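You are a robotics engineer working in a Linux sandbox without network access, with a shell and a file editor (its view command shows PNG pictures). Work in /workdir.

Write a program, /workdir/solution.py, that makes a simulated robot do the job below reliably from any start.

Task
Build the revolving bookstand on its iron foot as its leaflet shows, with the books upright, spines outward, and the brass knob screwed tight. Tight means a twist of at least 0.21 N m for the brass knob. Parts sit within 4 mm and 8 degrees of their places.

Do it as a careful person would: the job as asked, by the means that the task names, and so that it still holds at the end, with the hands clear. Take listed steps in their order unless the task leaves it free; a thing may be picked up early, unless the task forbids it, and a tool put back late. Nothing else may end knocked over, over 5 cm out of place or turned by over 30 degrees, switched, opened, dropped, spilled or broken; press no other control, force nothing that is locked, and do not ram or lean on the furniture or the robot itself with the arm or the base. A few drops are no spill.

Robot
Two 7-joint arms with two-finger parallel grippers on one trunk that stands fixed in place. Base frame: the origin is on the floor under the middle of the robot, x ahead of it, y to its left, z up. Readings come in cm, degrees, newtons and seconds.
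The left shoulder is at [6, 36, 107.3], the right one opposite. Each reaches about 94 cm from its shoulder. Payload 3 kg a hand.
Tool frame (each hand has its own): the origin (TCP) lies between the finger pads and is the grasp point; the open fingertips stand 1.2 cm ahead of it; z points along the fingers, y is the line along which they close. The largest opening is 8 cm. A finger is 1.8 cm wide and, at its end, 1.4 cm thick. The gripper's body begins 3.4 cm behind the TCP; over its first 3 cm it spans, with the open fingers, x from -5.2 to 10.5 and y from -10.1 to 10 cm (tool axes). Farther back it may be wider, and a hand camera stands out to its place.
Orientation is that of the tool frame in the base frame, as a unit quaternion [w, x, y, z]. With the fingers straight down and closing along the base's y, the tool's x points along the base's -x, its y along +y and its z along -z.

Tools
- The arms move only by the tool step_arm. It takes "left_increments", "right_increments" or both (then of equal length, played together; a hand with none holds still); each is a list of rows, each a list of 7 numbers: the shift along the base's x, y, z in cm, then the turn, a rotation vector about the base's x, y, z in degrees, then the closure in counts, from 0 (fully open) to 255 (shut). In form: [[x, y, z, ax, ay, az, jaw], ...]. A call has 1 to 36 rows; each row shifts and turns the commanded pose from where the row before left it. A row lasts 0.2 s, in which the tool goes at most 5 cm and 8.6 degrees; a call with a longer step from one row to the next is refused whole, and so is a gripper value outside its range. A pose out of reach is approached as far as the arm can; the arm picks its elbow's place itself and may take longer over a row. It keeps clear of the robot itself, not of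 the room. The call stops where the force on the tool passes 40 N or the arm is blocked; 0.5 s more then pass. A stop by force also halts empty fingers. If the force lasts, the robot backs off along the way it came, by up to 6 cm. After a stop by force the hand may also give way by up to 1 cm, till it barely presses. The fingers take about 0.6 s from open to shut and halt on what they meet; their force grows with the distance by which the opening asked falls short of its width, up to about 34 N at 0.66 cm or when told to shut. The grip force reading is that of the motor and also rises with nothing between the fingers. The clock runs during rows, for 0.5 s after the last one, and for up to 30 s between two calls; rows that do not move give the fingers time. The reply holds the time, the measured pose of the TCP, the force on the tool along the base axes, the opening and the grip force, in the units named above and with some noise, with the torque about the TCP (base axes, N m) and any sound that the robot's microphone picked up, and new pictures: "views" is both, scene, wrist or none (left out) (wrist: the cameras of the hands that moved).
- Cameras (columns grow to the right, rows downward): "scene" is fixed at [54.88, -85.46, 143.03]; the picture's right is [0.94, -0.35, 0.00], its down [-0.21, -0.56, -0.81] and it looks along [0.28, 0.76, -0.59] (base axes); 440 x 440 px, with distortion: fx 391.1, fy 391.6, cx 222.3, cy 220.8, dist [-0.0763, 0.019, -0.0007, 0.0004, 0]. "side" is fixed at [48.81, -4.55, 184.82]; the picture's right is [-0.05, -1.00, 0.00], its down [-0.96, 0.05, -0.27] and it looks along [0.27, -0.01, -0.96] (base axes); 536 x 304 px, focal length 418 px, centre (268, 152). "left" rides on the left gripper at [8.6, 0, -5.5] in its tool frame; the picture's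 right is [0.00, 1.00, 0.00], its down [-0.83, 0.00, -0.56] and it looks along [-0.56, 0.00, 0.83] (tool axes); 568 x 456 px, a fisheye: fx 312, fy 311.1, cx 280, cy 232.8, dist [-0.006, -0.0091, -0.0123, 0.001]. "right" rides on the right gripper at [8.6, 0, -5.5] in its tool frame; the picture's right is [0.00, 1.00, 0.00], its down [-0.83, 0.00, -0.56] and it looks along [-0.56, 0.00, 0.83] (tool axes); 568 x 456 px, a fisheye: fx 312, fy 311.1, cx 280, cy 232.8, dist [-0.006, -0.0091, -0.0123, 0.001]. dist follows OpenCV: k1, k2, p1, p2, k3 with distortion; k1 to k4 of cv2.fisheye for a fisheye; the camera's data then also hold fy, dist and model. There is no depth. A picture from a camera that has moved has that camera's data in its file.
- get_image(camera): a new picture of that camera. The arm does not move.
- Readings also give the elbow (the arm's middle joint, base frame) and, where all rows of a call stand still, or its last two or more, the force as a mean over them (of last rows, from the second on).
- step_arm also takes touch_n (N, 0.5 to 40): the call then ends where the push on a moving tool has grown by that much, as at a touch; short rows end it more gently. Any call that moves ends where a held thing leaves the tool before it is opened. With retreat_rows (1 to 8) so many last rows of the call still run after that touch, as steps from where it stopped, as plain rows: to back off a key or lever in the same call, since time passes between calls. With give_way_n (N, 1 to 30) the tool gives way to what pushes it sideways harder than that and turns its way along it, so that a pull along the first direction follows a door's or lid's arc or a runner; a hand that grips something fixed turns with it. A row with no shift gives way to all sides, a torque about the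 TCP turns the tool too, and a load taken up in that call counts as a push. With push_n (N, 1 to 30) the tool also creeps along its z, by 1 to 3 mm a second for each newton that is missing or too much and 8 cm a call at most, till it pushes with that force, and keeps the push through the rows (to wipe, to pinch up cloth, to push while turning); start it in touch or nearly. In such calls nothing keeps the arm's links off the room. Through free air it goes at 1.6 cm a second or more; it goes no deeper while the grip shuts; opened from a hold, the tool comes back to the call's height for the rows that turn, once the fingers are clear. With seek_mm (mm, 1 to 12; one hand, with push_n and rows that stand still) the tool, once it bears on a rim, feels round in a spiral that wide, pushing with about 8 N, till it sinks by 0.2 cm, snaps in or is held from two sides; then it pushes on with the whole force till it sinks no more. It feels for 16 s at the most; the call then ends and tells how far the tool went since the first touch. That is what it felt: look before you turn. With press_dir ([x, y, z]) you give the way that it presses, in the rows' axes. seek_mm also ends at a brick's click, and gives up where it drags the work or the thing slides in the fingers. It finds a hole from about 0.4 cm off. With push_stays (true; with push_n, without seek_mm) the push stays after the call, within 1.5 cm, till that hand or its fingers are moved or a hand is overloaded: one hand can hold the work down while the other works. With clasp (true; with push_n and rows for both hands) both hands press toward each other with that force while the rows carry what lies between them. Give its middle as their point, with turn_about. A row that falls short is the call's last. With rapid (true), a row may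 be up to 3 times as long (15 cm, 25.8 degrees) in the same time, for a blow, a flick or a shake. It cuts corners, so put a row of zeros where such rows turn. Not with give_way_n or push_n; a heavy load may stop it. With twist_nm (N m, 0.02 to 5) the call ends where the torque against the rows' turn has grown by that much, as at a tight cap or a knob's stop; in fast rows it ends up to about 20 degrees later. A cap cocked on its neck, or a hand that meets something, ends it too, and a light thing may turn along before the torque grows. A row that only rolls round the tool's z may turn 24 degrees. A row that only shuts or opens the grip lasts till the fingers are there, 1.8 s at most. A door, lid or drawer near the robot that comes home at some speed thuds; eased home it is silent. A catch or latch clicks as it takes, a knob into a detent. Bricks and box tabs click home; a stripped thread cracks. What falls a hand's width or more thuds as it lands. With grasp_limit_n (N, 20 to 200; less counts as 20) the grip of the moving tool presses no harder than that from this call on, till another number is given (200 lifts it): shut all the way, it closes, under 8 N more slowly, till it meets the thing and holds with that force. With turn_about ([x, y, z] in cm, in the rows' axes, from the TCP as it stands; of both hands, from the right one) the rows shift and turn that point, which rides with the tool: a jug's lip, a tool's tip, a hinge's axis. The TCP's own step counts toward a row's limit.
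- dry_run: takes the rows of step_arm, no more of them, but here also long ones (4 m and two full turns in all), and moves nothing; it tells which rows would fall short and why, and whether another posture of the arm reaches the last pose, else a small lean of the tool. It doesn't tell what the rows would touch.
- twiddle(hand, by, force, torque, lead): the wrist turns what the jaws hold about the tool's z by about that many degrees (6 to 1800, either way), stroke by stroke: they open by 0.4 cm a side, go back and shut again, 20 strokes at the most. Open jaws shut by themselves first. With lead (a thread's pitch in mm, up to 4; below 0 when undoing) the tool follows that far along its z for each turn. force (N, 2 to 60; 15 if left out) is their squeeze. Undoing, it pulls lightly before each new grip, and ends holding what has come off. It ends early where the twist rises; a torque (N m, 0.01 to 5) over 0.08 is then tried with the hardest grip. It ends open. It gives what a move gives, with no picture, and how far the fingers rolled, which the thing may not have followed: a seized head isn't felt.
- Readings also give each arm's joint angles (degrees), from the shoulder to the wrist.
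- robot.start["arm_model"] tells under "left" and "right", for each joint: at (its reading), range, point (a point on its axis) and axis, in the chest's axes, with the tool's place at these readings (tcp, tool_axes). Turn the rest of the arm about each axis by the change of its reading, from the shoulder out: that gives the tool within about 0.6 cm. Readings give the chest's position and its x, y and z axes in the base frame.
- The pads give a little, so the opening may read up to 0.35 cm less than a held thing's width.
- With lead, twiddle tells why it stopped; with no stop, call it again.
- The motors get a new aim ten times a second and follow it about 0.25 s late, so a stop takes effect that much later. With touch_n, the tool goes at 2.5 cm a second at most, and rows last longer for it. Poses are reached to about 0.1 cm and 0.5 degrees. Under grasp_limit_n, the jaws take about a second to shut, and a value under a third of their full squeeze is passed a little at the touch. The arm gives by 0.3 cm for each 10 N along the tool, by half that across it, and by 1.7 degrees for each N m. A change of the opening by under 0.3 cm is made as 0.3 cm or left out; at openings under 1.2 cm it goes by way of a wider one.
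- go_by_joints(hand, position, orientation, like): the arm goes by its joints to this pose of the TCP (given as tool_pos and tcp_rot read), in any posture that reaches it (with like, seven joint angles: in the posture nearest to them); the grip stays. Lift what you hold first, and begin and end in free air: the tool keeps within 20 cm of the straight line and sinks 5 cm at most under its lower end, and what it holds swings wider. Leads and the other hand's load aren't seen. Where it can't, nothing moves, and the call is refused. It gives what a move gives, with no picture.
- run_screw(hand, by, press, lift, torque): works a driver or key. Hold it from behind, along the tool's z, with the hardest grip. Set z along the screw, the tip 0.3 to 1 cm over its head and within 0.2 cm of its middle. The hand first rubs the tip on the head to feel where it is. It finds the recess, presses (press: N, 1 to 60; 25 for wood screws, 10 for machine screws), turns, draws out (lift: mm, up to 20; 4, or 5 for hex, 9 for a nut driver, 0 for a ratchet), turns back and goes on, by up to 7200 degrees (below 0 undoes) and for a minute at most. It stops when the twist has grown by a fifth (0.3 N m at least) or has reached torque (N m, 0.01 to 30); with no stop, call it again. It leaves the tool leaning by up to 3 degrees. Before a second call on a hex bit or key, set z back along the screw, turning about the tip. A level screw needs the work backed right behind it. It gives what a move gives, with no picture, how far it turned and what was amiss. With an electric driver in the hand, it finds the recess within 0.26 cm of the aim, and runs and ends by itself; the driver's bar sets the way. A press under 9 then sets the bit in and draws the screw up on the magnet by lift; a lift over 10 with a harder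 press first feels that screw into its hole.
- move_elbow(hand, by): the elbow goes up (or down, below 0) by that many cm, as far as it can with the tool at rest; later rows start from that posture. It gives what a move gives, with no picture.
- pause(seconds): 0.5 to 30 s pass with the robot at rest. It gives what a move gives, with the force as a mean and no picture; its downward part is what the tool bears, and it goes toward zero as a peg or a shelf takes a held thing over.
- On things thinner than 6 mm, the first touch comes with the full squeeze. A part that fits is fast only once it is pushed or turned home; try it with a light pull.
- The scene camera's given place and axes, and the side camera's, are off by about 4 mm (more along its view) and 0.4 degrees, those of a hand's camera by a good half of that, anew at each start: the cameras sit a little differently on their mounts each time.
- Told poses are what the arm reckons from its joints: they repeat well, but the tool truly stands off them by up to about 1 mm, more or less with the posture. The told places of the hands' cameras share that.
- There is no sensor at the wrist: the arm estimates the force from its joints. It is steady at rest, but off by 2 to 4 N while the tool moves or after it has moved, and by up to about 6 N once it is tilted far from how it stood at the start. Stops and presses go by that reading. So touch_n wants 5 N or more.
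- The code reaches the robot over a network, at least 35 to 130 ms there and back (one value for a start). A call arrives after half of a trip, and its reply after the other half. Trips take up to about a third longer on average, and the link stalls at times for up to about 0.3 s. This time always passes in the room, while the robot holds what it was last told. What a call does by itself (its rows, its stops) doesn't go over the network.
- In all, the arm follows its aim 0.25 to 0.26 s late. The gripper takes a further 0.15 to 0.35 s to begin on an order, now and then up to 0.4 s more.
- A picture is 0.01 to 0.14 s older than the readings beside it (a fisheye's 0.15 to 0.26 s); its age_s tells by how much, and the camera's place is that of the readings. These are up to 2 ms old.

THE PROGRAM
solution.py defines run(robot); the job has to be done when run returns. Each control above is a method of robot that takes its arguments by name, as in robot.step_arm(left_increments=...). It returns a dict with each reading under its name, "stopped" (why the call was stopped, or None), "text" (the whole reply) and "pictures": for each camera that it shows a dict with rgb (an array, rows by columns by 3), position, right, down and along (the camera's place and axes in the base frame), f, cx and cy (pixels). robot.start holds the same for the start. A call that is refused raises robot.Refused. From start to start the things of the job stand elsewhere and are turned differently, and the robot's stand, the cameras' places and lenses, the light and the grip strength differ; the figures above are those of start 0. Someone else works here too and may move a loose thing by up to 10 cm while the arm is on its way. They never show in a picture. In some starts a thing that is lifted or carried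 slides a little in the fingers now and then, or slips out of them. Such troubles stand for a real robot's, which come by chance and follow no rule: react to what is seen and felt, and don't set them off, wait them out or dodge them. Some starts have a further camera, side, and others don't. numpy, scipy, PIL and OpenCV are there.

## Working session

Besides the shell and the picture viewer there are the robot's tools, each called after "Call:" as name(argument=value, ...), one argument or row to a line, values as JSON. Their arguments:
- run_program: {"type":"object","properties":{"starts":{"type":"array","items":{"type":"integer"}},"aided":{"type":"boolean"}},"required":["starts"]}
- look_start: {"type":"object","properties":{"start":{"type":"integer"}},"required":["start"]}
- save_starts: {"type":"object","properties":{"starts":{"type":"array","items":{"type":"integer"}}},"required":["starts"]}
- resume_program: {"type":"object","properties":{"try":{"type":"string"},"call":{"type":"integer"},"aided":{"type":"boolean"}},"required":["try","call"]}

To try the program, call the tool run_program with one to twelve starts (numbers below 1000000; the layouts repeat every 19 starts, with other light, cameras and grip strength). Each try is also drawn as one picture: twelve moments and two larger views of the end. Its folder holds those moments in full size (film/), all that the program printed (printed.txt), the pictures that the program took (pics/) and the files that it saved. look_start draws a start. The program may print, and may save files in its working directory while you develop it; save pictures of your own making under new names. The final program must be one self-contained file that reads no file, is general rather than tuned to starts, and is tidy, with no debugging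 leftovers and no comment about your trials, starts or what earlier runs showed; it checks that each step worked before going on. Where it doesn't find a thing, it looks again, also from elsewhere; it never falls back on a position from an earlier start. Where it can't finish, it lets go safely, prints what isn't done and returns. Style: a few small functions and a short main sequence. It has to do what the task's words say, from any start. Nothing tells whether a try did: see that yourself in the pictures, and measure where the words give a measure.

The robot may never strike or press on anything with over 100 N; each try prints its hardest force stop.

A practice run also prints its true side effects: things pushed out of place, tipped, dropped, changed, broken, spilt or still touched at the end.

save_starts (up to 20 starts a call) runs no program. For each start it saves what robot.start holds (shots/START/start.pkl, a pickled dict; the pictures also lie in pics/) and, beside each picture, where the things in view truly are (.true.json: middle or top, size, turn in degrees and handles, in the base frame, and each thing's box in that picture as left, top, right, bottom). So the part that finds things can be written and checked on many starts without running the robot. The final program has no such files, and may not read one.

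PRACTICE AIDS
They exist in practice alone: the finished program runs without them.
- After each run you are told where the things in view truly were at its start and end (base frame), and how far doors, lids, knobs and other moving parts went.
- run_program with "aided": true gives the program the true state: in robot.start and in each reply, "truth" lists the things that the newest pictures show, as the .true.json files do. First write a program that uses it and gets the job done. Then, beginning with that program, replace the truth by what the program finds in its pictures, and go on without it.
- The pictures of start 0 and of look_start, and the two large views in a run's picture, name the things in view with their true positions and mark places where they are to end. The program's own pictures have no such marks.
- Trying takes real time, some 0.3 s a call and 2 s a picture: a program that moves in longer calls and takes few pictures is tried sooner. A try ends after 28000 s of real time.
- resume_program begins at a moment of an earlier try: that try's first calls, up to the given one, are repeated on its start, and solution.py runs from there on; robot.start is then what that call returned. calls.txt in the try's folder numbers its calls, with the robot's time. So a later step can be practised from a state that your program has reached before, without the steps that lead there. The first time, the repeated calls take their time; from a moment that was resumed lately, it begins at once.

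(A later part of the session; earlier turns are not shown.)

```bash
cd /workdir; cat src/a_base.py src/b_shapes.py src/d_arm.py
```

```text
"""Build the revolving bookstand with two arms and their hand cameras.

Lengths are in cm and angles in degrees, in the base frame; poses are 4 x 4 matrices.
"""
import collections
import contextlib
import functools
import itertools

import cv2
import numpy as np
from scipy import linalg, ndimage, optimize, spatial
from scipy.spatial.transform import Rotation


class Trouble(Exception):
    """A step didn't go as planned."""


class Slip(Trouble):
    def __init__(self, part):
        super().__init__(f"the {part} slipped out of the fingers")
        self.part = part


# ---------------------------------------------------------------- geometry

def shift(x=0.0, y=0.0, z=0.0):
    pose = np.eye(4)
    pose[:3, 3] = x, y, z
    return pose


def turn(x=0.0, y=0.0, z=0.0):
    """The pose of a rotation vector."""
    pose = np.eye(4)
    pose[:3, :3] = Rotation.from_rotvec([x, y, z], degrees=True).as_matrix()
    return pose


def spins(step, stop=360):
    return np.array([turn(z=angle) for angle in np.arange(0, stop, step)])


def carry_points(pose, points):
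    return points @ np.swapaxes(pose[..., :3, :3], -1, -2) + pose[..., None, :3, 3]


def nudged(pose, step):
    """The pose shifted by step[:3] and turned about its own origin by step[3:]."""
    moved = turn(*step[3:]) @ pose
    moved[:3, 3] = pose[:3, 3] + step[:3]
    return moved


def step_between(start, end):
    spin = Rotation.from_matrix(end[:3, :3] @ start[:3, :3].T)
    return np.r_[end[:3, 3] - start[:3, 3], spin.as_rotvec(degrees=True)]


def length(vectors):
    return np.linalg.norm(vectors, axis=-1)


def unit(vectors):
    return vectors / np.maximum(length(vectors), 1e-9)[..., None]


def dot(a, b):
    return np.sum(a * b, axis=-1)


def wrap(angle, period=360):
    return (angle + period / 2) % period - period / 2


def tilt_of(pose):
    return np.degrees(np.arccos(np.clip(pose[..., 2, 2], -1, 1)))


def yaw_of(pose):
    return np.degrees(np.arctan2(pose[..., 1, 0] - pose[..., 0, 1], pose[..., 0, 0] + pose[..., 1, 1]))


UP = np.array([0.0, 0.0, 1.0])
FINGERS_DOWN = np.diag([-1.0, 1.0, -1.0, 1.0])
inverse = np.linalg.inv


def hand_pose(x, y, z, yaw=0.0, pitch=0.0):
    """Fingers down and the camera looking towards yaw; pitch leans the fingertips that way too."""
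    return shift(x, y, z) @ turn(z=yaw) @ turn(y=-pitch) @ FINGERS_DOWN


# ---------------------------------------------------------------- shapes

TABLE, MAT, BASKET, TABLE_BACK = 74.05, 74.9, 84.0, 95.3
ROUND = np.array([(np.cos(a), np.sin(a)) for a in np.radians(np.arange(0, 360, 15))])
SQUARE = np.array([(1, 1), (-1, 1), (-1, -1), (1, -1)], float)


def patch(xs, ys, zs):
    return np.stack(np.meshgrid(xs, ys, zs), -1).reshape(-1, 3).astype(float)


def box_points(middle, half, spacing):
    """Points all over the faces of a box."""
    grid = patch(*(np.linspace(-h, h, int(2 * h / spacing) + 2) for h in half))
    return middle + grid[(np.abs(grid) >= half).any(1)]


def inside(points, boxes, margin=0.0):
    return (np.abs(points[..., None, :] - boxes[:, 0]) < boxes[:, 1] + margin).all(-1).any(-1)


class Shape:
    """A part's edges, points on its surface, and boxes inside it that hide what lies behind.

    A body is an outline, scaled by a profile of (size, height) from bottom to top. A mark is the
    rim (outline, height) of a hole. The part looks the same after each turn by period."""

    def __init__(self, period, bodies, marks=()):
        self.period, self.edges, self.cloud, self.cores = period, [], [], []
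        for outline, profile in bodies:
            self.add_body(outline, np.array([(0, profile[0][1]), *profile, (0, profile[-1][1])], float))
        for outline, height in marks:
            corners = np.c_[outline, np.full(len(outline), height)]
            for start, end in zip(corners, np.roll(corners, -1, 0)):
                self.add_edge(start, end, UP, UP, True)
        self.points, self.tangents, self.one_face, self.other_face, self.sharp, self.weights = (
            np.array(column) for column in zip(*self.edges))
        self.cloud, self.cores = np.vstack(self.cloud), np.array(self.cores)
        self.height, self.radius = self.cloud[:, 2].max(), length(self.cloud - self.cloud.mean(0)).max()
        self.sparse = self.cloud[np.unique(np.round(self.cloud / 0.6), axis=0, return_index=True)[1]]
        self.inner = np.vstack([middle + patch(*(np.linspace(-h, h, int(4 * h) + 4)[1:-1] for h in half))
                                for middle, half in self.cores])
        self.flips = np.array([np.eye(4), turn(z=180), *(shift(z=self.height) @ [turn(x=180), turn(y=180)])])

    def add_edge(self, start, end, one_face, other_face, sharp=False):
        span = length(end - start)
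        count = int(np.ceil(span / 0.6))
        for share in (np.arange(count) + 0.5) / max(count, 1):
            self.edges.append((start + share * (end - start), unit(end - start), one_face, other_face,
                               sharp or one_face @ other_face < 0.6, span / count))

    def add_body(self, outline, profile):
        mesh = np.array([np.c_[size * outline, np.full(len(outline), z)] for size, z in profile])
        ahead = np.roll(mesh, -1, 1)
        faces = unit(np.cross(ahead[1:] - mesh[:-1], mesh[1:] - ahead[:-1]))
        for i, k in np.ndindex(faces.shape[:2]):
            if i:
                self.add_edge(mesh[i, k], ahead[i, k], faces[i - 1, k], faces[i, k])
            if profile[i + 1, 1] > profile[i, 1]:
                self.add_edge(mesh[i, k], mesh[i + 1, k], faces[i, k - 1], faces[i, k])
            quad = np.array([[mesh[i, k], ahead[i, k]], [mesh[i + 1, k], ahead[i + 1, k]]])
            across, along = (int(length(np.diff(quad, axis=axis)).max() / 0.22) + 2 for axis in (1, 0))
            self.cloud.append(np.linspace(*np.linspace(quad[:, 0], quad[:, 1], across, axis=1), along).reshape(-1, 3))
        inner = outline.max(0) * (1 if len(outline) == 4 else 0.68)
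        for (size, low), (next_size, high) in zip(profile, profile[1:]):
            if high > low + 0.3:
                self.cores.append([(0, 0, (low + high) / 2), (*inner * min(size, next_size), (high - low) / 2)])

    def outline(self, pose, eye):
        """Points, tangents and lengths of the edges that face the eye."""
        sight = carry_points(inverse(pose), eye[None]) - self.points
        one, other = dot(self.one_face, sight) > 0, dot(self.other_face, sight) > 0
        shown = np.where(self.sharp, one | other, one != other)
        return carry_points(pose, self.points[shown]), self.tangents[shown] @ pose[:3, :3].T, self.weights[shown]

    def resting(self, rotation, floor=MAT):
        return shift(z=floor - (self.cloud @ rotation[2, :3]).min()) @ rotation


def slab(width, thickness, height, socket=None):
    """A block; a rack has a row of sockets."""
    marks = [] if socket is None else [(socket + [x, 0], height) for x in RACK]
    return Shape(180, [(SQUARE * [width / 2, thickness / 2], [(1, 0), (1, height)])], marks)


QUARTERS, RACK = spins(90), (-6.45, -2.15, 2.15, 6.45)
SOCKETS = [(outline @ quarter[:2, :2].T, 1.38) for quarter in QUARTERS
           for outline in (SQUARE * [2.85, 0.44] + [4.5, 1.1], ROUND * 0.41 + 6.6)]
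SHAPES = {
    "table": Shape(180, [(SQUARE, [(1, -1), (1, 0)])], [(SQUARE * [21, 48.5], 0)]),
    "mat": slab(32.8, 81.9, MAT - TABLE),
    "divider rack": slab(16.9, 7.6, 1.25, SQUARE * [0.48, 2.9]),
    "post rack": slab(16.9, 4, 1.33, ROUND * 0.46),
    "shelf": Shape(90, [(SQUARE, [(7.48, 0), (7.48, 1.38), (1.48, 1.38), (1.48, 10), (0.88, 10), (0.88, 11.75), (0.74, 12)]),
                        (ROUND, [(0.38, 12), (0.38, 13.35)])], SOCKETS),
    "top": Shape(90, [(SQUARE, [(7.48, 0), (7.48, 0.78), (1.98, 0.78), (1.98, 2.16)])], [(SQUARE * 0.95, 2.16)]),
    "foot": Shape(0, [(ROUND, [(6.18, 0), (6.18, 0.5), (4.53, 1.75), (4.53, 2), (0.58, 2), (0.58, 4.85), (0.4, 5.08)])]),
    "stand": Shape(0, [(ROUND, [(9, 2), (9, 12.8)])]),
    "book": slab(5.45, 2.95, 7.6),
    "divider": slab(5.55, 0.78, 9.46),
    "post": Shape(0, [(ROUND, [(0.3, 0), (0.39, 0.1), (0.39, 0.9), (0.64, 0.9), (0.64, 1.8), (0.51, 2.1), (0.62, 4.6),
                               (0.52, 8.15), (0.64, 8.45), (0.64, 9.4)])]),
    "knob": Shape(0, [(ROUND, [(1.49, 0), (1.49, 1.4), (0.65, 1.69), (0.58, 2.16), (0.85, 2.74), (0.71, 3.1), (0.16, 3.56)])]),
}


def hand_boxes(opening):
    """The hand as boxes (middle, half size) in its tool frame."""
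    boxes = [[(0, 0, -7), (2.1, 10.3, 3.6)], [(-3.7, 0, -6.7), (1.6, 2, 2.1)], [(8.95, 0, -6.9), (1.75, 1.3, 1.95)],
             [(0, 0, -15), (4.6, 4.6, 4.5)]]
    for side in (1, -1):
        for out, z, half in ((0.75, 0.2, (0.9, 0.75, 1.02)), (1.4, -1.4, (1, 0.8, 0.6)), (1.75, -2.7, (1.1, 0.95, 0.7))):
            boxes.append([(0, side * (opening / 2 + out), z), half])
    return np.array(boxes)


class Part:
    def __init__(self, kind, pose):
        self.kind, self.shape, self.pose, self.colour = kind, SHAPES[kind], pose, None
        self.support, self.seen, self.misfits = 0.0, 0.0, np.zeros((4, 4))

    def __str__(self):
        return f"{self.colour} {self.kind}" if self.colour else self.kind

    def middle(self):
        return self.pose[:3, 3] + self.pose[:3, 2] * self.shape.height / 2

    def cloud(self):
        return carry_points(self.pose, self.shape.cloud)

    def overlaps(self, other):
        """Whether the two would be inside each other."""
        small, large = sorted((self, other), key=lambda part: len(part.shape.inner))
        points = carry_points(inverse(large.pose) @ small.pose, small.shape.inner)
        return inside(points, large.shape.cores, 0.4 * (small.kind == large.kind == "post")).mean() > 0.25

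    def is_at(self, pose, distance, angle):
        """Whether the part has this pose, or one that looks the same."""
        if length(self.middle() - pose[:3, 3] - pose[:3, 2] * self.shape.height / 2) > distance:
            return False
        turns = inverse(pose) @ self.pose @ symmetries(self.kind)
        return ((tilt_of(turns) < angle) & (np.abs(yaw_of(turns)) < (angle if self.shape.period else 180))).any()


@functools.cache
def symmetries(kind):
    """The changes of a part's pose that make no difference."""
    shape = SHAPES[kind]
    if kind in ("book", "divider"):
        return shape.flips[:1 if kind == "book" else 4]
    return spins(shape.period or 15)


# ---------------------------------------------------------------- arms

class Arm:
    """One arm: where it can go, and moves that keep track of its commanded pose."""

    UPPER, FORE, FORE_BEND, WRIST_OFFSET, WRIST_TO_TCP = 32.66, 39.28, 12.1, 8.8, 21.04

    def __init__(self, robot, side):
        self.robot, self.side = robot, side
        self.sign = 1 if side == "left" else -1
        model = robot.start["arm_model"][side]
        self.shoulder = np.add(robot.start["chest position"], model["point"][0])
        self.roll_range = model["range"][6]
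        self.jaw, self.mount, self.heard = 0, np.eye(4), False
        self.load = self.hold = self.source = None
        self.read(robot.start)
        self.aim = self.pose

    def read(self, reply):
        w, x, y, z = reply[self.side + "_tcp_rot"]
        self.pose = shift(*reply[self.side + "_tool_pos"])
        self.pose[:3, :3] = Rotation.from_quat([x, y, z, w]).as_matrix()
        self.opening = reply[self.side + "_opening"]
        self.force = np.array(reply[self.side + "_ft_force"])
        self.roll = reply[self.side + "_joint angles"][6]
        self.stopped = reply["stopped"] or ("out of reach" if "hand out of reach" in reply["text"] else None)
        self.heard |= "heard: thud" in reply["text"]
        if self.load:
            self.load.pose = self.pose @ self.hold

    def posture(self, poses):
        """With the elbow up: the wrist's distance from the shoulder, its bend and its roll."""
        fingers = poses[..., :3, 2]
        flange = poses[..., :3, 3] - self.WRIST_TO_TCP * fingers - self.shoulder
        forearm = unit(flange * [1, 1, 0]) - 0.6 * UP
        for _ in range(4):
            outward = unit(forearm - dot(forearm, fingers)[..., None] * fingers)
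            wrist = flange - self.WRIST_OFFSET * outward
            span = length(wrist)
            cosine = (span ** 2 + self.FORE ** 2 - self.UPPER ** 2) / (2 * span * self.FORE)
            slope = np.arcsin(wrist[..., 2] / span) - np.arccos(np.clip(cosine, -1, 1)) - np.radians(self.FORE_BEND)
            forearm = unit(wrist * [1, 1, 0]) * np.cos(slope)[..., None] + UP * np.sin(slope)[..., None]
        bend = np.degrees(np.arccos(np.clip(dot(forearm, fingers), -1, 1)))
        roll = np.degrees(np.arctan2(-dot(outward, poses[..., :3, 1]), -dot(outward, poses[..., :3, 0])))
        middle = np.mean(self.roll_range)
        return span, bend, middle + wrap(self.sign * roll - middle)

    def reaches(self, poses, reserve=0.7):
        span, bend, roll = self.posture(poses)
        low, high = self.roll_range
        return (span < self.UPPER + self.FORE - reserve) & (bend > 14) & (roll > low + 8) & (roll < high - 8)

    def coordinates(self, pose):
        """Position, lean and yaw of a hand pose, the yaw unwound as the wrist has to take it."""
        upright = pose @ FINGERS_DOWN
        bearing = pose[:2, 3] - self.shoulder[:2]
        rough = np.degrees(np.arctan2(bearing[1], bearing[0])) + self.sign * self.posture(pose)[2]
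        lean = unit(np.cross(UP, upright[:3, 2]))[:2] * tilt_of(upright)
        return np.r_[pose[:3, 3], lean, rough + wrap(yaw_of(upright) - rough)]

    def between(self, start, end, stride=2.5):
        """Poses from start to end, a row apart."""
        first, last = self.coordinates(start), self.coordinates(end)
        count = int(np.ceil(max(length((last - first)[:3]) / stride, length((last - first)[3:]) / 7.5, 1)))
        steps = np.linspace(first, last, count + 1)[1:]
        leans = Rotation.from_rotvec(steps[:, 3:] * [1, 1, 0], degrees=True)
        poses = np.tile(np.eye(4), (count, 1, 1))
        poses[:, :3, :3] = (leans * Rotation.from_rotvec(steps[:, 3:] * UP, degrees=True)).as_matrix()
        poses[:, :3, 3] = steps[:, :3]
        return poses @ FINGERS_DOWN

    def rows(self, legs, stride):
        rows, last = [], self.aim
        for leg in legs:
            poses = np.reshape(leg, (-1, 4, 4))
            for waypoint in [*poses, poses[-1]]:
                for pose in self.between(last, waypoint, stride):
                    rows.append([*map(float, step_between(last, pose)), self.jaw])
                    last = pose
        return rows, last

    def move(self, *legs, stride=3.5, **options):
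        """Go along the legs, each one pose or several, with a short halt after each. Tells whether
        the hand got to the end."""
        rows, end = self.rows(legs or [self.aim], stride)
        for first in range(0, len(rows), 36):
            self.read(self.robot.step_arm(**{self.side + "_increments": rows[first:first + 36]}, **options))
            if self.stopped:
                break
        off = length(step_between(self.pose, end).reshape(2, 3))
        self.aim = self.pose if self.stopped or (off > (0.12, 0.7)).any() else end
        if self.load and self.opening < 0.3:
            lost, self.load = self.load, None
            raise Slip(lost)
        return not self.stopped and (off < (0.7, 3)).all()

    def go(self, *legs, **options):
        if not self.move(*legs, **options):
            raise Trouble(f"the {self.side} hand didn't get through ({self.stopped})")

    def grip(self, opening):
        self.jaw = int(np.clip(round(255 * (1 - opening / 8)), 0, 255))
        self.move()

    def view(self):
        return View(self.robot.get_image(camera=self.side)["pictures"][self.side], self)
```

```bash
cd /workdir; cat src/h_bench.py src/i_hands.py
```

```text
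# ---------------------------------------------------------------- the leaflet

# A part's place on the shelf (the shelf's own: on the foot), where it comes in from, and how deep it sinks.
Place = collections.namedtuple("Place", "kind colour pose entry depth")
STEPS = [[Place("shelf", None, shift(z=2), (0, 0, 3.9), 3.1)],
         [Place("divider", None, bay @ shift(4.475, 1.095, 0.4), (1.2, 0, 1.8), 1.0) for bay in QUARTERS],
         [Place("post", None, bay @ shift(6.6, -6.6, 0.5), (0.9, -0.9, 1.7), 0.9) for bay in QUARTERS],
         *[[Place("book", colour, QUARTERS[COLOURS.index(colour)] @ shift(4.45, side, 1.4), (5, 0, 0.3), 0)]
           for colour in ("blue", "red", "green", "yellow") for side in (-1.03, -4.24)],
         [Place("top", None, shift(z=10), (0, 0, 4.2), 2.0)],
         [Place("knob", None, shift(z=12.17), (0, 0, 2.2), 1.25)]]
PLACES = [place for step in STEPS for place in step]
STICKING_OUT = shift(x=1.7)
SWEEP_RADIUS = 11.3

VIEWPOINTS = {"left": [(62, 24, 0), (67, 6, 0), (73, 8, -90), (77, -3, -180), (80, 20, -180), (71, 26, -100)],
              "right": [(64, -37, 0), (69, -19, 0), (75, -17, 90), (75, -15, 180), (82, -33, 180), (69, -39, 100)]}


# ---------------------------------------------------------------- the bench

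class Bench:
    """What the robot knows of the parts, and how it learns more."""

    def __init__(self, robot):
        self.robot, self.arms = robot, [Arm(robot, side) for side in ("left", "right")]
        self.parts, self.ghosts, self.earliest, self.surveyed, self.tight = [], [], [], False, False
        self.setbacks, self.random = 0, np.random.default_rng(1)

    def all(self, *kinds):
        return [part for part in self.parts if part.kind in kinds]

    def one(self, kind):
        if not self.all(kind):
            raise Trouble(f"can't find the {kind}")
        return self.all(kind)[0]

    def luck(self, size):
        """Noise for the planner, so that it doesn't repeat what has just failed."""
        return self.random.uniform(0, np.clip(1.5 * (self.setbacks - 0.7), 0, 12), size)

    # ------------------------------------------------------------ the stand

    def base(self, place):
        return self.one("foot" if place.kind == "shelf" else "shelf")

    def occupant(self, place):
        if not self.all("foot" if place.kind == "shelf" else "shelf"):
            return None
        pose, parts = self.base(place).pose @ place.pose, self.all(place.kind)
        if place.kind == "shelf":
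            return next((part for part in parts if (np.abs(part.pose - pose)[:3, 3] < (2, 2, 0.5)).all()), None)
        if place.kind == "knob" and not self.tight:
            return None
        return next((part for part in parts if part.colour == place.colour and part.is_at(pose, 0.38, 7)), None)

    def placed(self):
        return [part for part in map(self.occupant, PLACES) if part]

    def riders(self):
        """The parts that rest on the shelf, and the foot under it."""
        if not self.occupant(PLACES[0]):
            return []
        back = inverse(self.one("shelf").pose)
        stand = np.array([[(0, 0, 9), (8, 8, 7.5)], [(0, 0, 0.5), (2, 2, 1)]])
        held = [arm.load for arm in self.arms]
        return [part for part in self.parts if part.kind != "shelf" and part not in held
                and inside(carry_points(back, part.middle()[None]), stand)]

    @contextlib.contextmanager
    def moving_shelf(self):
        """What rests on the shelf goes along with what is done to its pose meanwhile."""
        shelf, riders = self.one("shelf"), self.riders()
        before = shelf.pose
        try:
            yield shelf
        finally:
            for part in riders:
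                part.pose = shelf.pose @ inverse(before) @ part.pose

    @contextlib.contextmanager
    def turned(self, angle):
        """Think of the stand as turned by the angle for a while."""
        poses = [part.pose for part in self.parts]
        with self.moving_shelf() as shelf:
            shelf.pose = shelf.pose @ turn(z=angle)
        yield
        for part, pose in zip(self.parts, poses):
            part.pose = pose

    def follow_shelf(self, views, spread=()):
        with self.moving_shelf() as shelf:
            refit(shelf, [shelf.pose @ turn(z=angle) for angle in (0, *spread)], views, self.parts)
        return shelf.support

    def name_bays(self):
        """Of the shelf's four like poses, take the one that has the most books in their bays."""
        shelf, counts = self.one("shelf"), []
        poses = shelf.pose @ QUARTERS
        for shelf.pose in poses:
            counts.append(len(self.placed()))
        shelf.pose = poses[np.argmax(counts)]

    # ------------------------------------------------------------ moving about

    def relief(self, without=(), margin=0.25, site=None):
        """The relief of the parts, and of the finished stand if its site is given."""
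        parts = self.parts if site is None else [*self.parts, Part("stand", shift(*site, MAT))]
        return Relief([part for part in parts if part not in without], margin)

    def park(self, arm):
        home = hand_pose(48, 48 * arm.sign, 105)
        if length(arm.aim[:3, 3] - home[:3, 3]) > 2:
            arm.go(*plan_route(arm, home, self.relief(margin=1)))

    def travel(self, arm, end, alone=True):
        """Bring the hand to end, gently where it comes down among the parts."""
        for other in self.arms:
            if alone and other is not arm:
                self.park(other)
        rise, across = plan_route(arm, end, self.relief([arm.load], 0.75))
        near = shift(z=min(across[-1, 2, 3] - end[2, 3], 3)) @ end
        arm.go(rise, across, near, stride=2.6 if arm.load else 3.8)
        if near[2, 3] > end[2, 3] + 0.05:
            arm.go(end, touch_n=10)

    # ------------------------------------------------------------ looking

    def tour(self, scatter):
        """Pictures of the whole bench, from viewpoints that are scattered by so much."""
        views = []
        for arm in self.arms:
            self.park(arm)
        for arm in self.arms:
            arm.jaw = 0
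            for viewpoint in VIEWPOINTS[arm.side]:
                x, y, yaw = viewpoint + scatter * self.random.uniform((-6, -7, -20), (1, 7, 20))
                pose = hand_pose(x, y, 100, yaw, -15)
                if arm.reaches(pose):
                    arm.go(pose)
                    views.append(arm.view())
            self.park(arm)
        return views

    def close_ups(self, part):
        """Pictures of a part from several sides, by the arm that is best placed for them."""
        hands = np.array([hand_pose(*part.middle() + 9 * UP, yaw, lean) for lean in (0, 20) for yaw in range(-180, 180, 30)])
        hands = shift(z=1.5) @ raised(hands, 8, self.relief(margin=1.5))[0]
        arm = max(self.arms, key=lambda arm: arm.reaches(hands, 2).sum() + arm.sign * hands[0, 1, 3] / 100)
        within = arm.reaches(hands, 2)
        within[12:] &= within[:12].sum() < 3
        hands, views = sorted(hands[within], key=lambda hand: arm.coordinates(hand)[5]), []
        for hand in hands[::len(hands) // 3 or 1]:
            self.travel(arm, hand)
            views.append(arm.view())
        return views

    def survey(self):
        """Look over the bench till all the parts are found, and closely at those that are in doubt."""
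        views, examined = self.tour(0), []
        for rounds_left in range(4, -1, -1):
            complete, placed = self.recognise(views), self.placed()
            doubtful = [part for part in self.parts if part.kind not in FIXTURES and part not in placed
                        and (part.support < SURE or tilt_of(part.pose) > 6 or part in self.riders() and part.kind != "foot")
                        and all(length(part.middle() - spot) > 2 for spot in examined)]
            if not rounds_left or (complete and not doubtful):
                break
            examined += [part.middle() for part in doubtful]
            views += [view for part in doubtful for view in self.close_ups(part)] or self.tour(1)
        if not self.earliest and len(self.parts) == sum(COUNTS.values()):
            self.earliest = views
            for view in views:
                view.explain(self.parts, 7)
        self.surveyed = True
        for arm in self.arms:
            arm.heard = False

    def recognise(self, views):
        for view in views:
            view.explain([])
        if not self.all("shelf"):
            self.parts += [part for part in calibrate(views) if not any(map(part.overlaps, self.parts))]
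        elif self.occupant(PLACES[0]):
            self.follow_shelf(views, range(-42, 45, 6))
        search = Search(views, self.ghosts, self.earliest)
        if self.occupant(PLACES[0]):
            hidden_by_top = bool(self.occupant(PLACES[-2]))
            search.found = [self.one("foot")] + [part for part in self.placed() if part.kind != "knob" and (
                hidden_by_top or part.kind == "shelf" or still_seated(part, views, self.parts))]
        search.consider([part for part in self.parts if part not in search.found], self.parts, LIKELY)
        self.parts = search.found
        for kind in filter(search.missing, ("divider rack", "post rack")):
            search.seek_rack(kind)
        search.seek(standing, ("shelf", "top", "foot", "mat", "table"), LIKELY)
        search.consider([part for part in self.expected() if search.missing(part.kind)], self.parts, LIKELY)
        for stances in (standing, lying, leaning):
            search.seek(stances, COUNTS)
        search.make_do()
        for book in self.all("book"):
            read_book(book, views, self.parts)
        if self.all("book") and self.all("shelf"):
            name_colours(self.all("book"))
            self.name_bays()
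        return not any(map(search.missing, COUNTS))

    def expected(self):
        """Parts as they would stand in the racks and on the stand."""
        parts = [part for rack in self.all("divider rack", "post rack") for part in rack_parts(rack)]
        for place in PLACES:
            if self.all("foot") and self.all("shelf"):
                parts += [Part(place.kind, self.base(place).pose @ place.pose @ shift(z=lift))
                          for lift in (0, place.depth) if place.depth or not lift]
        return [part for part in parts if not any(map(part.overlaps, self.parts))]

    def check(self, arm, part, place):
        """Look whether a part that was just put in its place sits there."""
        view, part.pose = arm.view(), self.base(place).pose @ place.pose
        self.follow_shelf([view])
        if not still_seated(part, [view], self.parts):
            raise Trouble(f"the {part} doesn't seem to sit in its place")

    def confirm(self, arm, part):
        """Look at a part from where the hand is, and correct its pose."""
        view = arm.view()
        if part in self.riders():
            self.follow_shelf([view])
        before = part.pose
        with self.moving_shelf() if part.kind == "shelf" else contextlib.nullcontext():
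            refit(part, [before], [view], self.parts)
            if part.support < SURE:
                guesses = [nudged(before, np.r_[x, y, 0, 0, 0, 0]) for x in (0, -0.4, 0.4) for y in (0, -0.4, 0.4)]
                refit(part, guesses, [view], self.parts)
        if part.support < POSSIBLE and part.seen > 6:
            self.ghosts.append(Part(part.kind, before))
            raise Trouble(f"the {part} isn't where it was expected")
        return view


# ---------------------------------------------------------------- handling

IN_HAND = (0.1, 0.03, 0.003, 0.3, 1, 0.5)
SLID = (0.5, 0.03, 0.5, 0.3, 8, 0.5)
ROCKING = (0.1, 0.1, 0.1, 3, 3, 2)

# Where the open fingers straddle a part to turn the stand, its width, and the turn that is lost in play.
HANDLES = {"divider": (shift(1.3, 0, 10.05), 0.8, 11), "post": (turn(z=-45) @ shift(0.3, 0, 9.95), 1.3, 6)}


def pick(bench, plan):
    """Take hold of the part, after a last look. Tells whether it was still as the plan had it."""
    arm, part, before, colour = plan.arm, plan.part, plan.part.pose, plan.part.colour
    relief = bench.relief([part])
    arm.grip(plan.width + GAP)
    bench.travel(arm, raised(part.pose @ plan.grasp[None], plan.width, relief)[0][0] @ BACKED)
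    view = bench.confirm(arm, part)
    if part.kind == "book":
        read_book(part, [view], bench.parts)
        name_colours(bench.all("book"))
    if part.colour != colour or not part.is_at(before, 1, 10):
        return False
    hand = raised(part.pose @ plan.grasp[None], plan.width, relief)[0][0]
    arm.move(hand @ BACKED, hand, touch_n=8)
    if length(arm.pose[:3, 3] - hand[:3, 3]) > 0.45:
        raise Trouble(f"the fingers met something on their way to the {part}")
    arm.grip(0)
    if not -0.5 < arm.opening - plan.width < 0.3:
        bench.ghosts.append(Part(part.kind, part.pose))
        raise Trouble(f"the fingers missed the {part}")
    arm.load, arm.hold, arm.source = part, inverse(arm.pose) @ part.pose, arm.pose
    return True


def look_at_load(bench, arm):
    """Find out how the load sits in the fingers."""
    view, part = arm.view(), arm.load
    before = part.pose
    refit(part, [before], [view], bench.parts, IN_HAND, arm.pose)
    if part.support < SURE:
        slid = Part(part.kind, before)
        refit(slid, [arm.pose @ shift(z=down) @ turn(y=swing) @ arm.hold for down in (0, 0.4, 0.8) for swing in (0, -5, 5)],
              [view], [other for other in bench.parts if other is not part], SLID, arm.pose)
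        if slid.support > part.support + 0.1:
            part.pose = slid.pose
    arm.hold = inverse(arm.pose) @ part.pose
    return view


def carry(bench, arm, pose):
    """Lift the load clear, and take it to the pose."""
    arm.go(nudged(arm.aim, np.r_[1.7 * (arm.load.pose[:3, 2] if tilt_of(arm.load.pose) < 15 else UP), 0, 0, 0]), stride=1)
    look_at_load(bench, arm)
    bench.travel(arm, pose @ inverse(arm.hold))


def release(arm):
    """Open the fingers a little and back off."""
    width, arm.load = arm.opening, None
    arm.grip(width + GAP)
    arm.go(arm.aim @ BACKED, stride=1.5)


def set_down(bench, arm, pose):
    """Lower the load, which hangs just above the pose, till it rests, and let go."""
    part = arm.load
    look_at_load(bench, arm)
    hand = pose @ inverse(arm.hold)
    arm.move(shift(z=0.8) @ hand, touch_n=8)
    arm.move(shift(z=-0.1) @ hand, stride=0.3, touch_n=8)
    release(arm)
    part.pose = part.shape.resting(shift(z=-pose[2, 3]) @ pose, carry_points(pose, part.shape.cloud)[:, 2].min())
    bench.confirm(arm, part)


def steer(arm, pose):
    """Bring the load's lower end to the pose, as closely as the sticking joints allow."""
    arm.aim = arm.pose
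    arm.move(pose @ inverse(arm.hold), touch_n=8)
    for _ in range(3):
        error = (pose - arm.load.pose)[:2, 3]
        if length(error) > 0.03 and not arm.stopped:
            arm.move(shift(*0.6 * error) @ arm.aim)


def sight(bench, arm, base):
    """Look at the load and at what it goes on in one picture, so that the camera's errors cancel."""
    view = look_at_load(bench, arm)
    if base.kind == "shelf" and bench.follow_shelf([view]) < SURE and base.seen > 25:
        if bench.follow_shelf([view], range(-12, 13, 3)) < LIKELY:
            raise Trouble("the stand isn't where it was")


def height_over(bench, arm, base, seat):
    """How far the load stands above its seat. The shelf rocks if the load bears on it."""
    rocked, view = Part(base.kind, base.pose), arm.view()
    if arm.load.kind in ("divider", "post"):
        fit([rocked], [view], [part for part in bench.parts if part is not base], ROCKING)
    return (inverse(rocked.pose @ seat) @ arm.load.pose)[2, 3], view


def insert(bench, arm, place, seat):
    """Lower the load into its seat, which is given in the frame of the part below. After a miss,
    look again and try a little to the side."""
    part, base = arm.load, bench.base(place)
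    sight(bench, arm, base)
    arm.go(base.pose @ seat @ shift(z=place.entry[2] - 0.4) @ inverse(arm.hold), touch_n=8)
    for attempt in range(14):
        aside = shift(*0.035 * np.sqrt(attempt // 2) * ROUND[9 * attempt % 24] * (3 if part.kind in ("shelf", "knob") else 1))
        sight(bench, arm, base)
        if part.kind == "top":
            arm.move(base.pose @ seat @ shift(z=place.depth + 0.5) @ inverse(arm.hold), touch_n=6)
        steer(arm, aside @ base.pose @ seat @ shift(z=place.depth + 0.15))
        arm.move(shift(z=-place.depth - 0.15) @ arm.aim, stride=0.25, touch_n=6)
        height, view = height_over(bench, arm, base, seat)
        if height < 0.3 or (part.kind == "knob" and height < place.depth - 0.2):
            return
        if part.kind in ("divider", "post") and abs(height - place.depth) > 0.12:
            ray = part.pose[:3, 3] - view.eye
            part.pose = shift(*ray / ray[2] * np.clip(place.depth - height, -0.5, 0.5)) @ part.pose
            arm.hold = inverse(arm.pose) @ part.pose
        arm.move(shift(z=(base.pose @ seat)[2, 3] + place.depth + 0.5 - part.pose[2, 3]) @ arm.aim)
    raise Trouble(f"the {part} doesn't go into its place")


def slide_in(bench, arm, place, seat):
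    """Slide the held book into its bay as far as there is room for the fingers."""
    shelf = bench.one("shelf")
    sight(bench, arm, shelf)
    steer(arm, shelf.pose @ seat @ shift(*place.entry))
    arm.go(shelf.pose @ seat @ shift(z=0.25) @ inverse(arm.hold), stride=0.6, touch_n=7)
    arm.move(shelf.pose @ seat @ shift(z=-0.02) @ inverse(arm.hold), stride=0.2, touch_n=7)


def push_home(bench, book, place):
    """Push a book that sticks out of its bay in by the spine, with the fingers shut."""
    shelf = bench.one("shelf")
    for lean in (15, 30, 5):
        tip = hand_pose(3.57 + lean / 60, 0, 5.5, 180, lean)
        hands = shelf.pose @ place.pose @ np.array([shift(x) @ tip for x in (0, 4.3)])
        arms = [arm for arm in bench.arms if arm.reaches(hands).all()]
        if arms:
            break
    else:
        return turn_stand(bench, 60)
    arm = min(arms, key=lambda arm: length(arm.aim[:3, 3] - hands[0, :3, 3]))
    out = (inverse(shelf.pose @ place.pose) @ book.pose)[0, 3]
    arm.grip(0.6)
    bench.travel(arm, shelf.pose @ place.pose @ shift(out + 0.9) @ tip)
    arm.move(shelf.pose @ place.pose @ tip, stride=0.4, touch_n=7)
    arm.go(shelf.pose @ place.pose @ shift(1.5) @ tip, shelf.pose @ place.pose @ shift(1.5, 0, 4) @ tip, stride=1.5)
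    bench.check(arm, book, place)


def stroke(bench, angle):
    """An arm, its opening and its poses to turn the stand by the angle, or by a quarter turn of it.
    A post is the better handle: a divider leans in its slot and shoves the books."""
    shelf, strokes = bench.one("shelf"), []
    places = [*filter(bench.occupant, STEPS[2])] or filter(bench.occupant, STEPS[1])
    for place, arm, yaw, lean in itertools.product(places, bench.arms, (0, 180), (0, -15, 15)):
        spot, width, slack = HANDLES[place.kind]
        sweep = np.clip(angle, -90, 90) + slack * np.sign(angle)
        arc = np.array([turn(z=share * sweep) for share in np.linspace(0, 1, int(abs(sweep) / 7) + 2)])
        hands = shelf.pose @ arc @ place.pose @ spot @ hand_pose(0, 0, 0.012 * abs(lean), yaw, lean)
        if arm.reaches(np.r_[hands, hands @ BACKED]).all() and np.ptp(arm.posture(hands)[2]) < 180:
            strokes.append((arm.posture(hands)[0].max() + abs(lean) + yaw / 30, arm, width + GAP, hands))
    return min(strokes, key=lambda option: option[0])[1:] if strokes else None


def turn_stand(bench, angle):
    """Turn the stand. The fingers stay open: their snap would throw the posts out of their holes."""
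    if not stroke(bench, angle):
        raise Trouble("no way to turn the stand")
    (arm, opening, hands), before = stroke(bench, angle), bench.one("shelf").pose
    arm.grip(opening)
    bench.travel(arm, hands[0] @ BACKED)
    bench.confirm(arm, bench.one("shelf"))
    hands = bench.one("shelf").pose @ inverse(before) @ hands
    arm.go(hands[0] @ shift(z=-1), hands[0], touch_n=6)
    arm.move(hands[1], stride=0.3)
    arm.move(hands[1:], stride=0.55)
    arm.go(arm.aim @ BACKED, stride=1.5)
    with bench.moving_shelf() as shelf:
        shelf.pose = shelf.pose @ turn(z=np.clip(angle, -90, 90))
    if bench.follow_shelf([arm.view()], range(-15, 16, 5)) < LIKELY:
        raise Trouble("the stand didn't turn as meant")


def steady_stand(bench, arm):
    """Put the open fingers against an edge of the top plate, so that the stand can't turn."""
    hands = bench.one("top").pose @ QUARTERS @ hand_pose(-9.15, 0, 0.2, 0, 76)
    bearing = unit(hands[:, :2, 3] - arm.shoulder[:2])
    hand = hands[np.argmax(dot(hands[:, :2, 2], bearing) + 2 * arm.reaches(hands) - 0.3 * arm.sign * hands[:, 1, 2])]
    arm.grip(8)
    bench.travel(arm, hand @ shift(z=-5), alone=False)
    arm.move(hand, stride=1, touch_n=7)


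def screw_on(bench, arm, place):
    """Start the held knob on its thread, unless it is on it already, and run it down till it is tight."""
    knob, shelf, helper = arm.load, bench.one("shelf"), next(other for other in bench.arms if other is not arm)
    if knob.is_at(shelf.pose @ place.pose, 0.6, 8):
        steady_stand(bench, helper)
    else:
        hands = shelf.pose @ place.pose @ shift(*place.entry) @ spins(15) @ inverse(arm.hold)
        wound = max(hands, key=lambda hand: arm.coordinates(hand)[5] + 999 * arm.reaches(hand))
        carry(bench, arm, wound @ arm.hold)
        seat = place.pose @ turn(z=yaw_of(inverse(shelf.pose) @ knob.pose))
        steady_stand(bench, helper)
        insert(bench, arm, place, seat)
        arm.move([arm.aim @ turn(z=angle) for angle in (100, 200, 290)], push_n=4, twist_nm=0.3)
    arm.load = None
    for _ in range(4):
        arm.read(bench.robot.twiddle(hand=arm.side, by=1080, lead=1.25, torque=0.28))
        bench.tight = "rose to the torque" in (arm.stopped or "")
        if bench.tight:
            break
    arm.aim, knob.pose = arm.pose, shelf.pose @ place.pose
    release(arm)
    helper.go(helper.aim @ shift(z=-5), stride=1.5)
    bench.surveyed = False
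```

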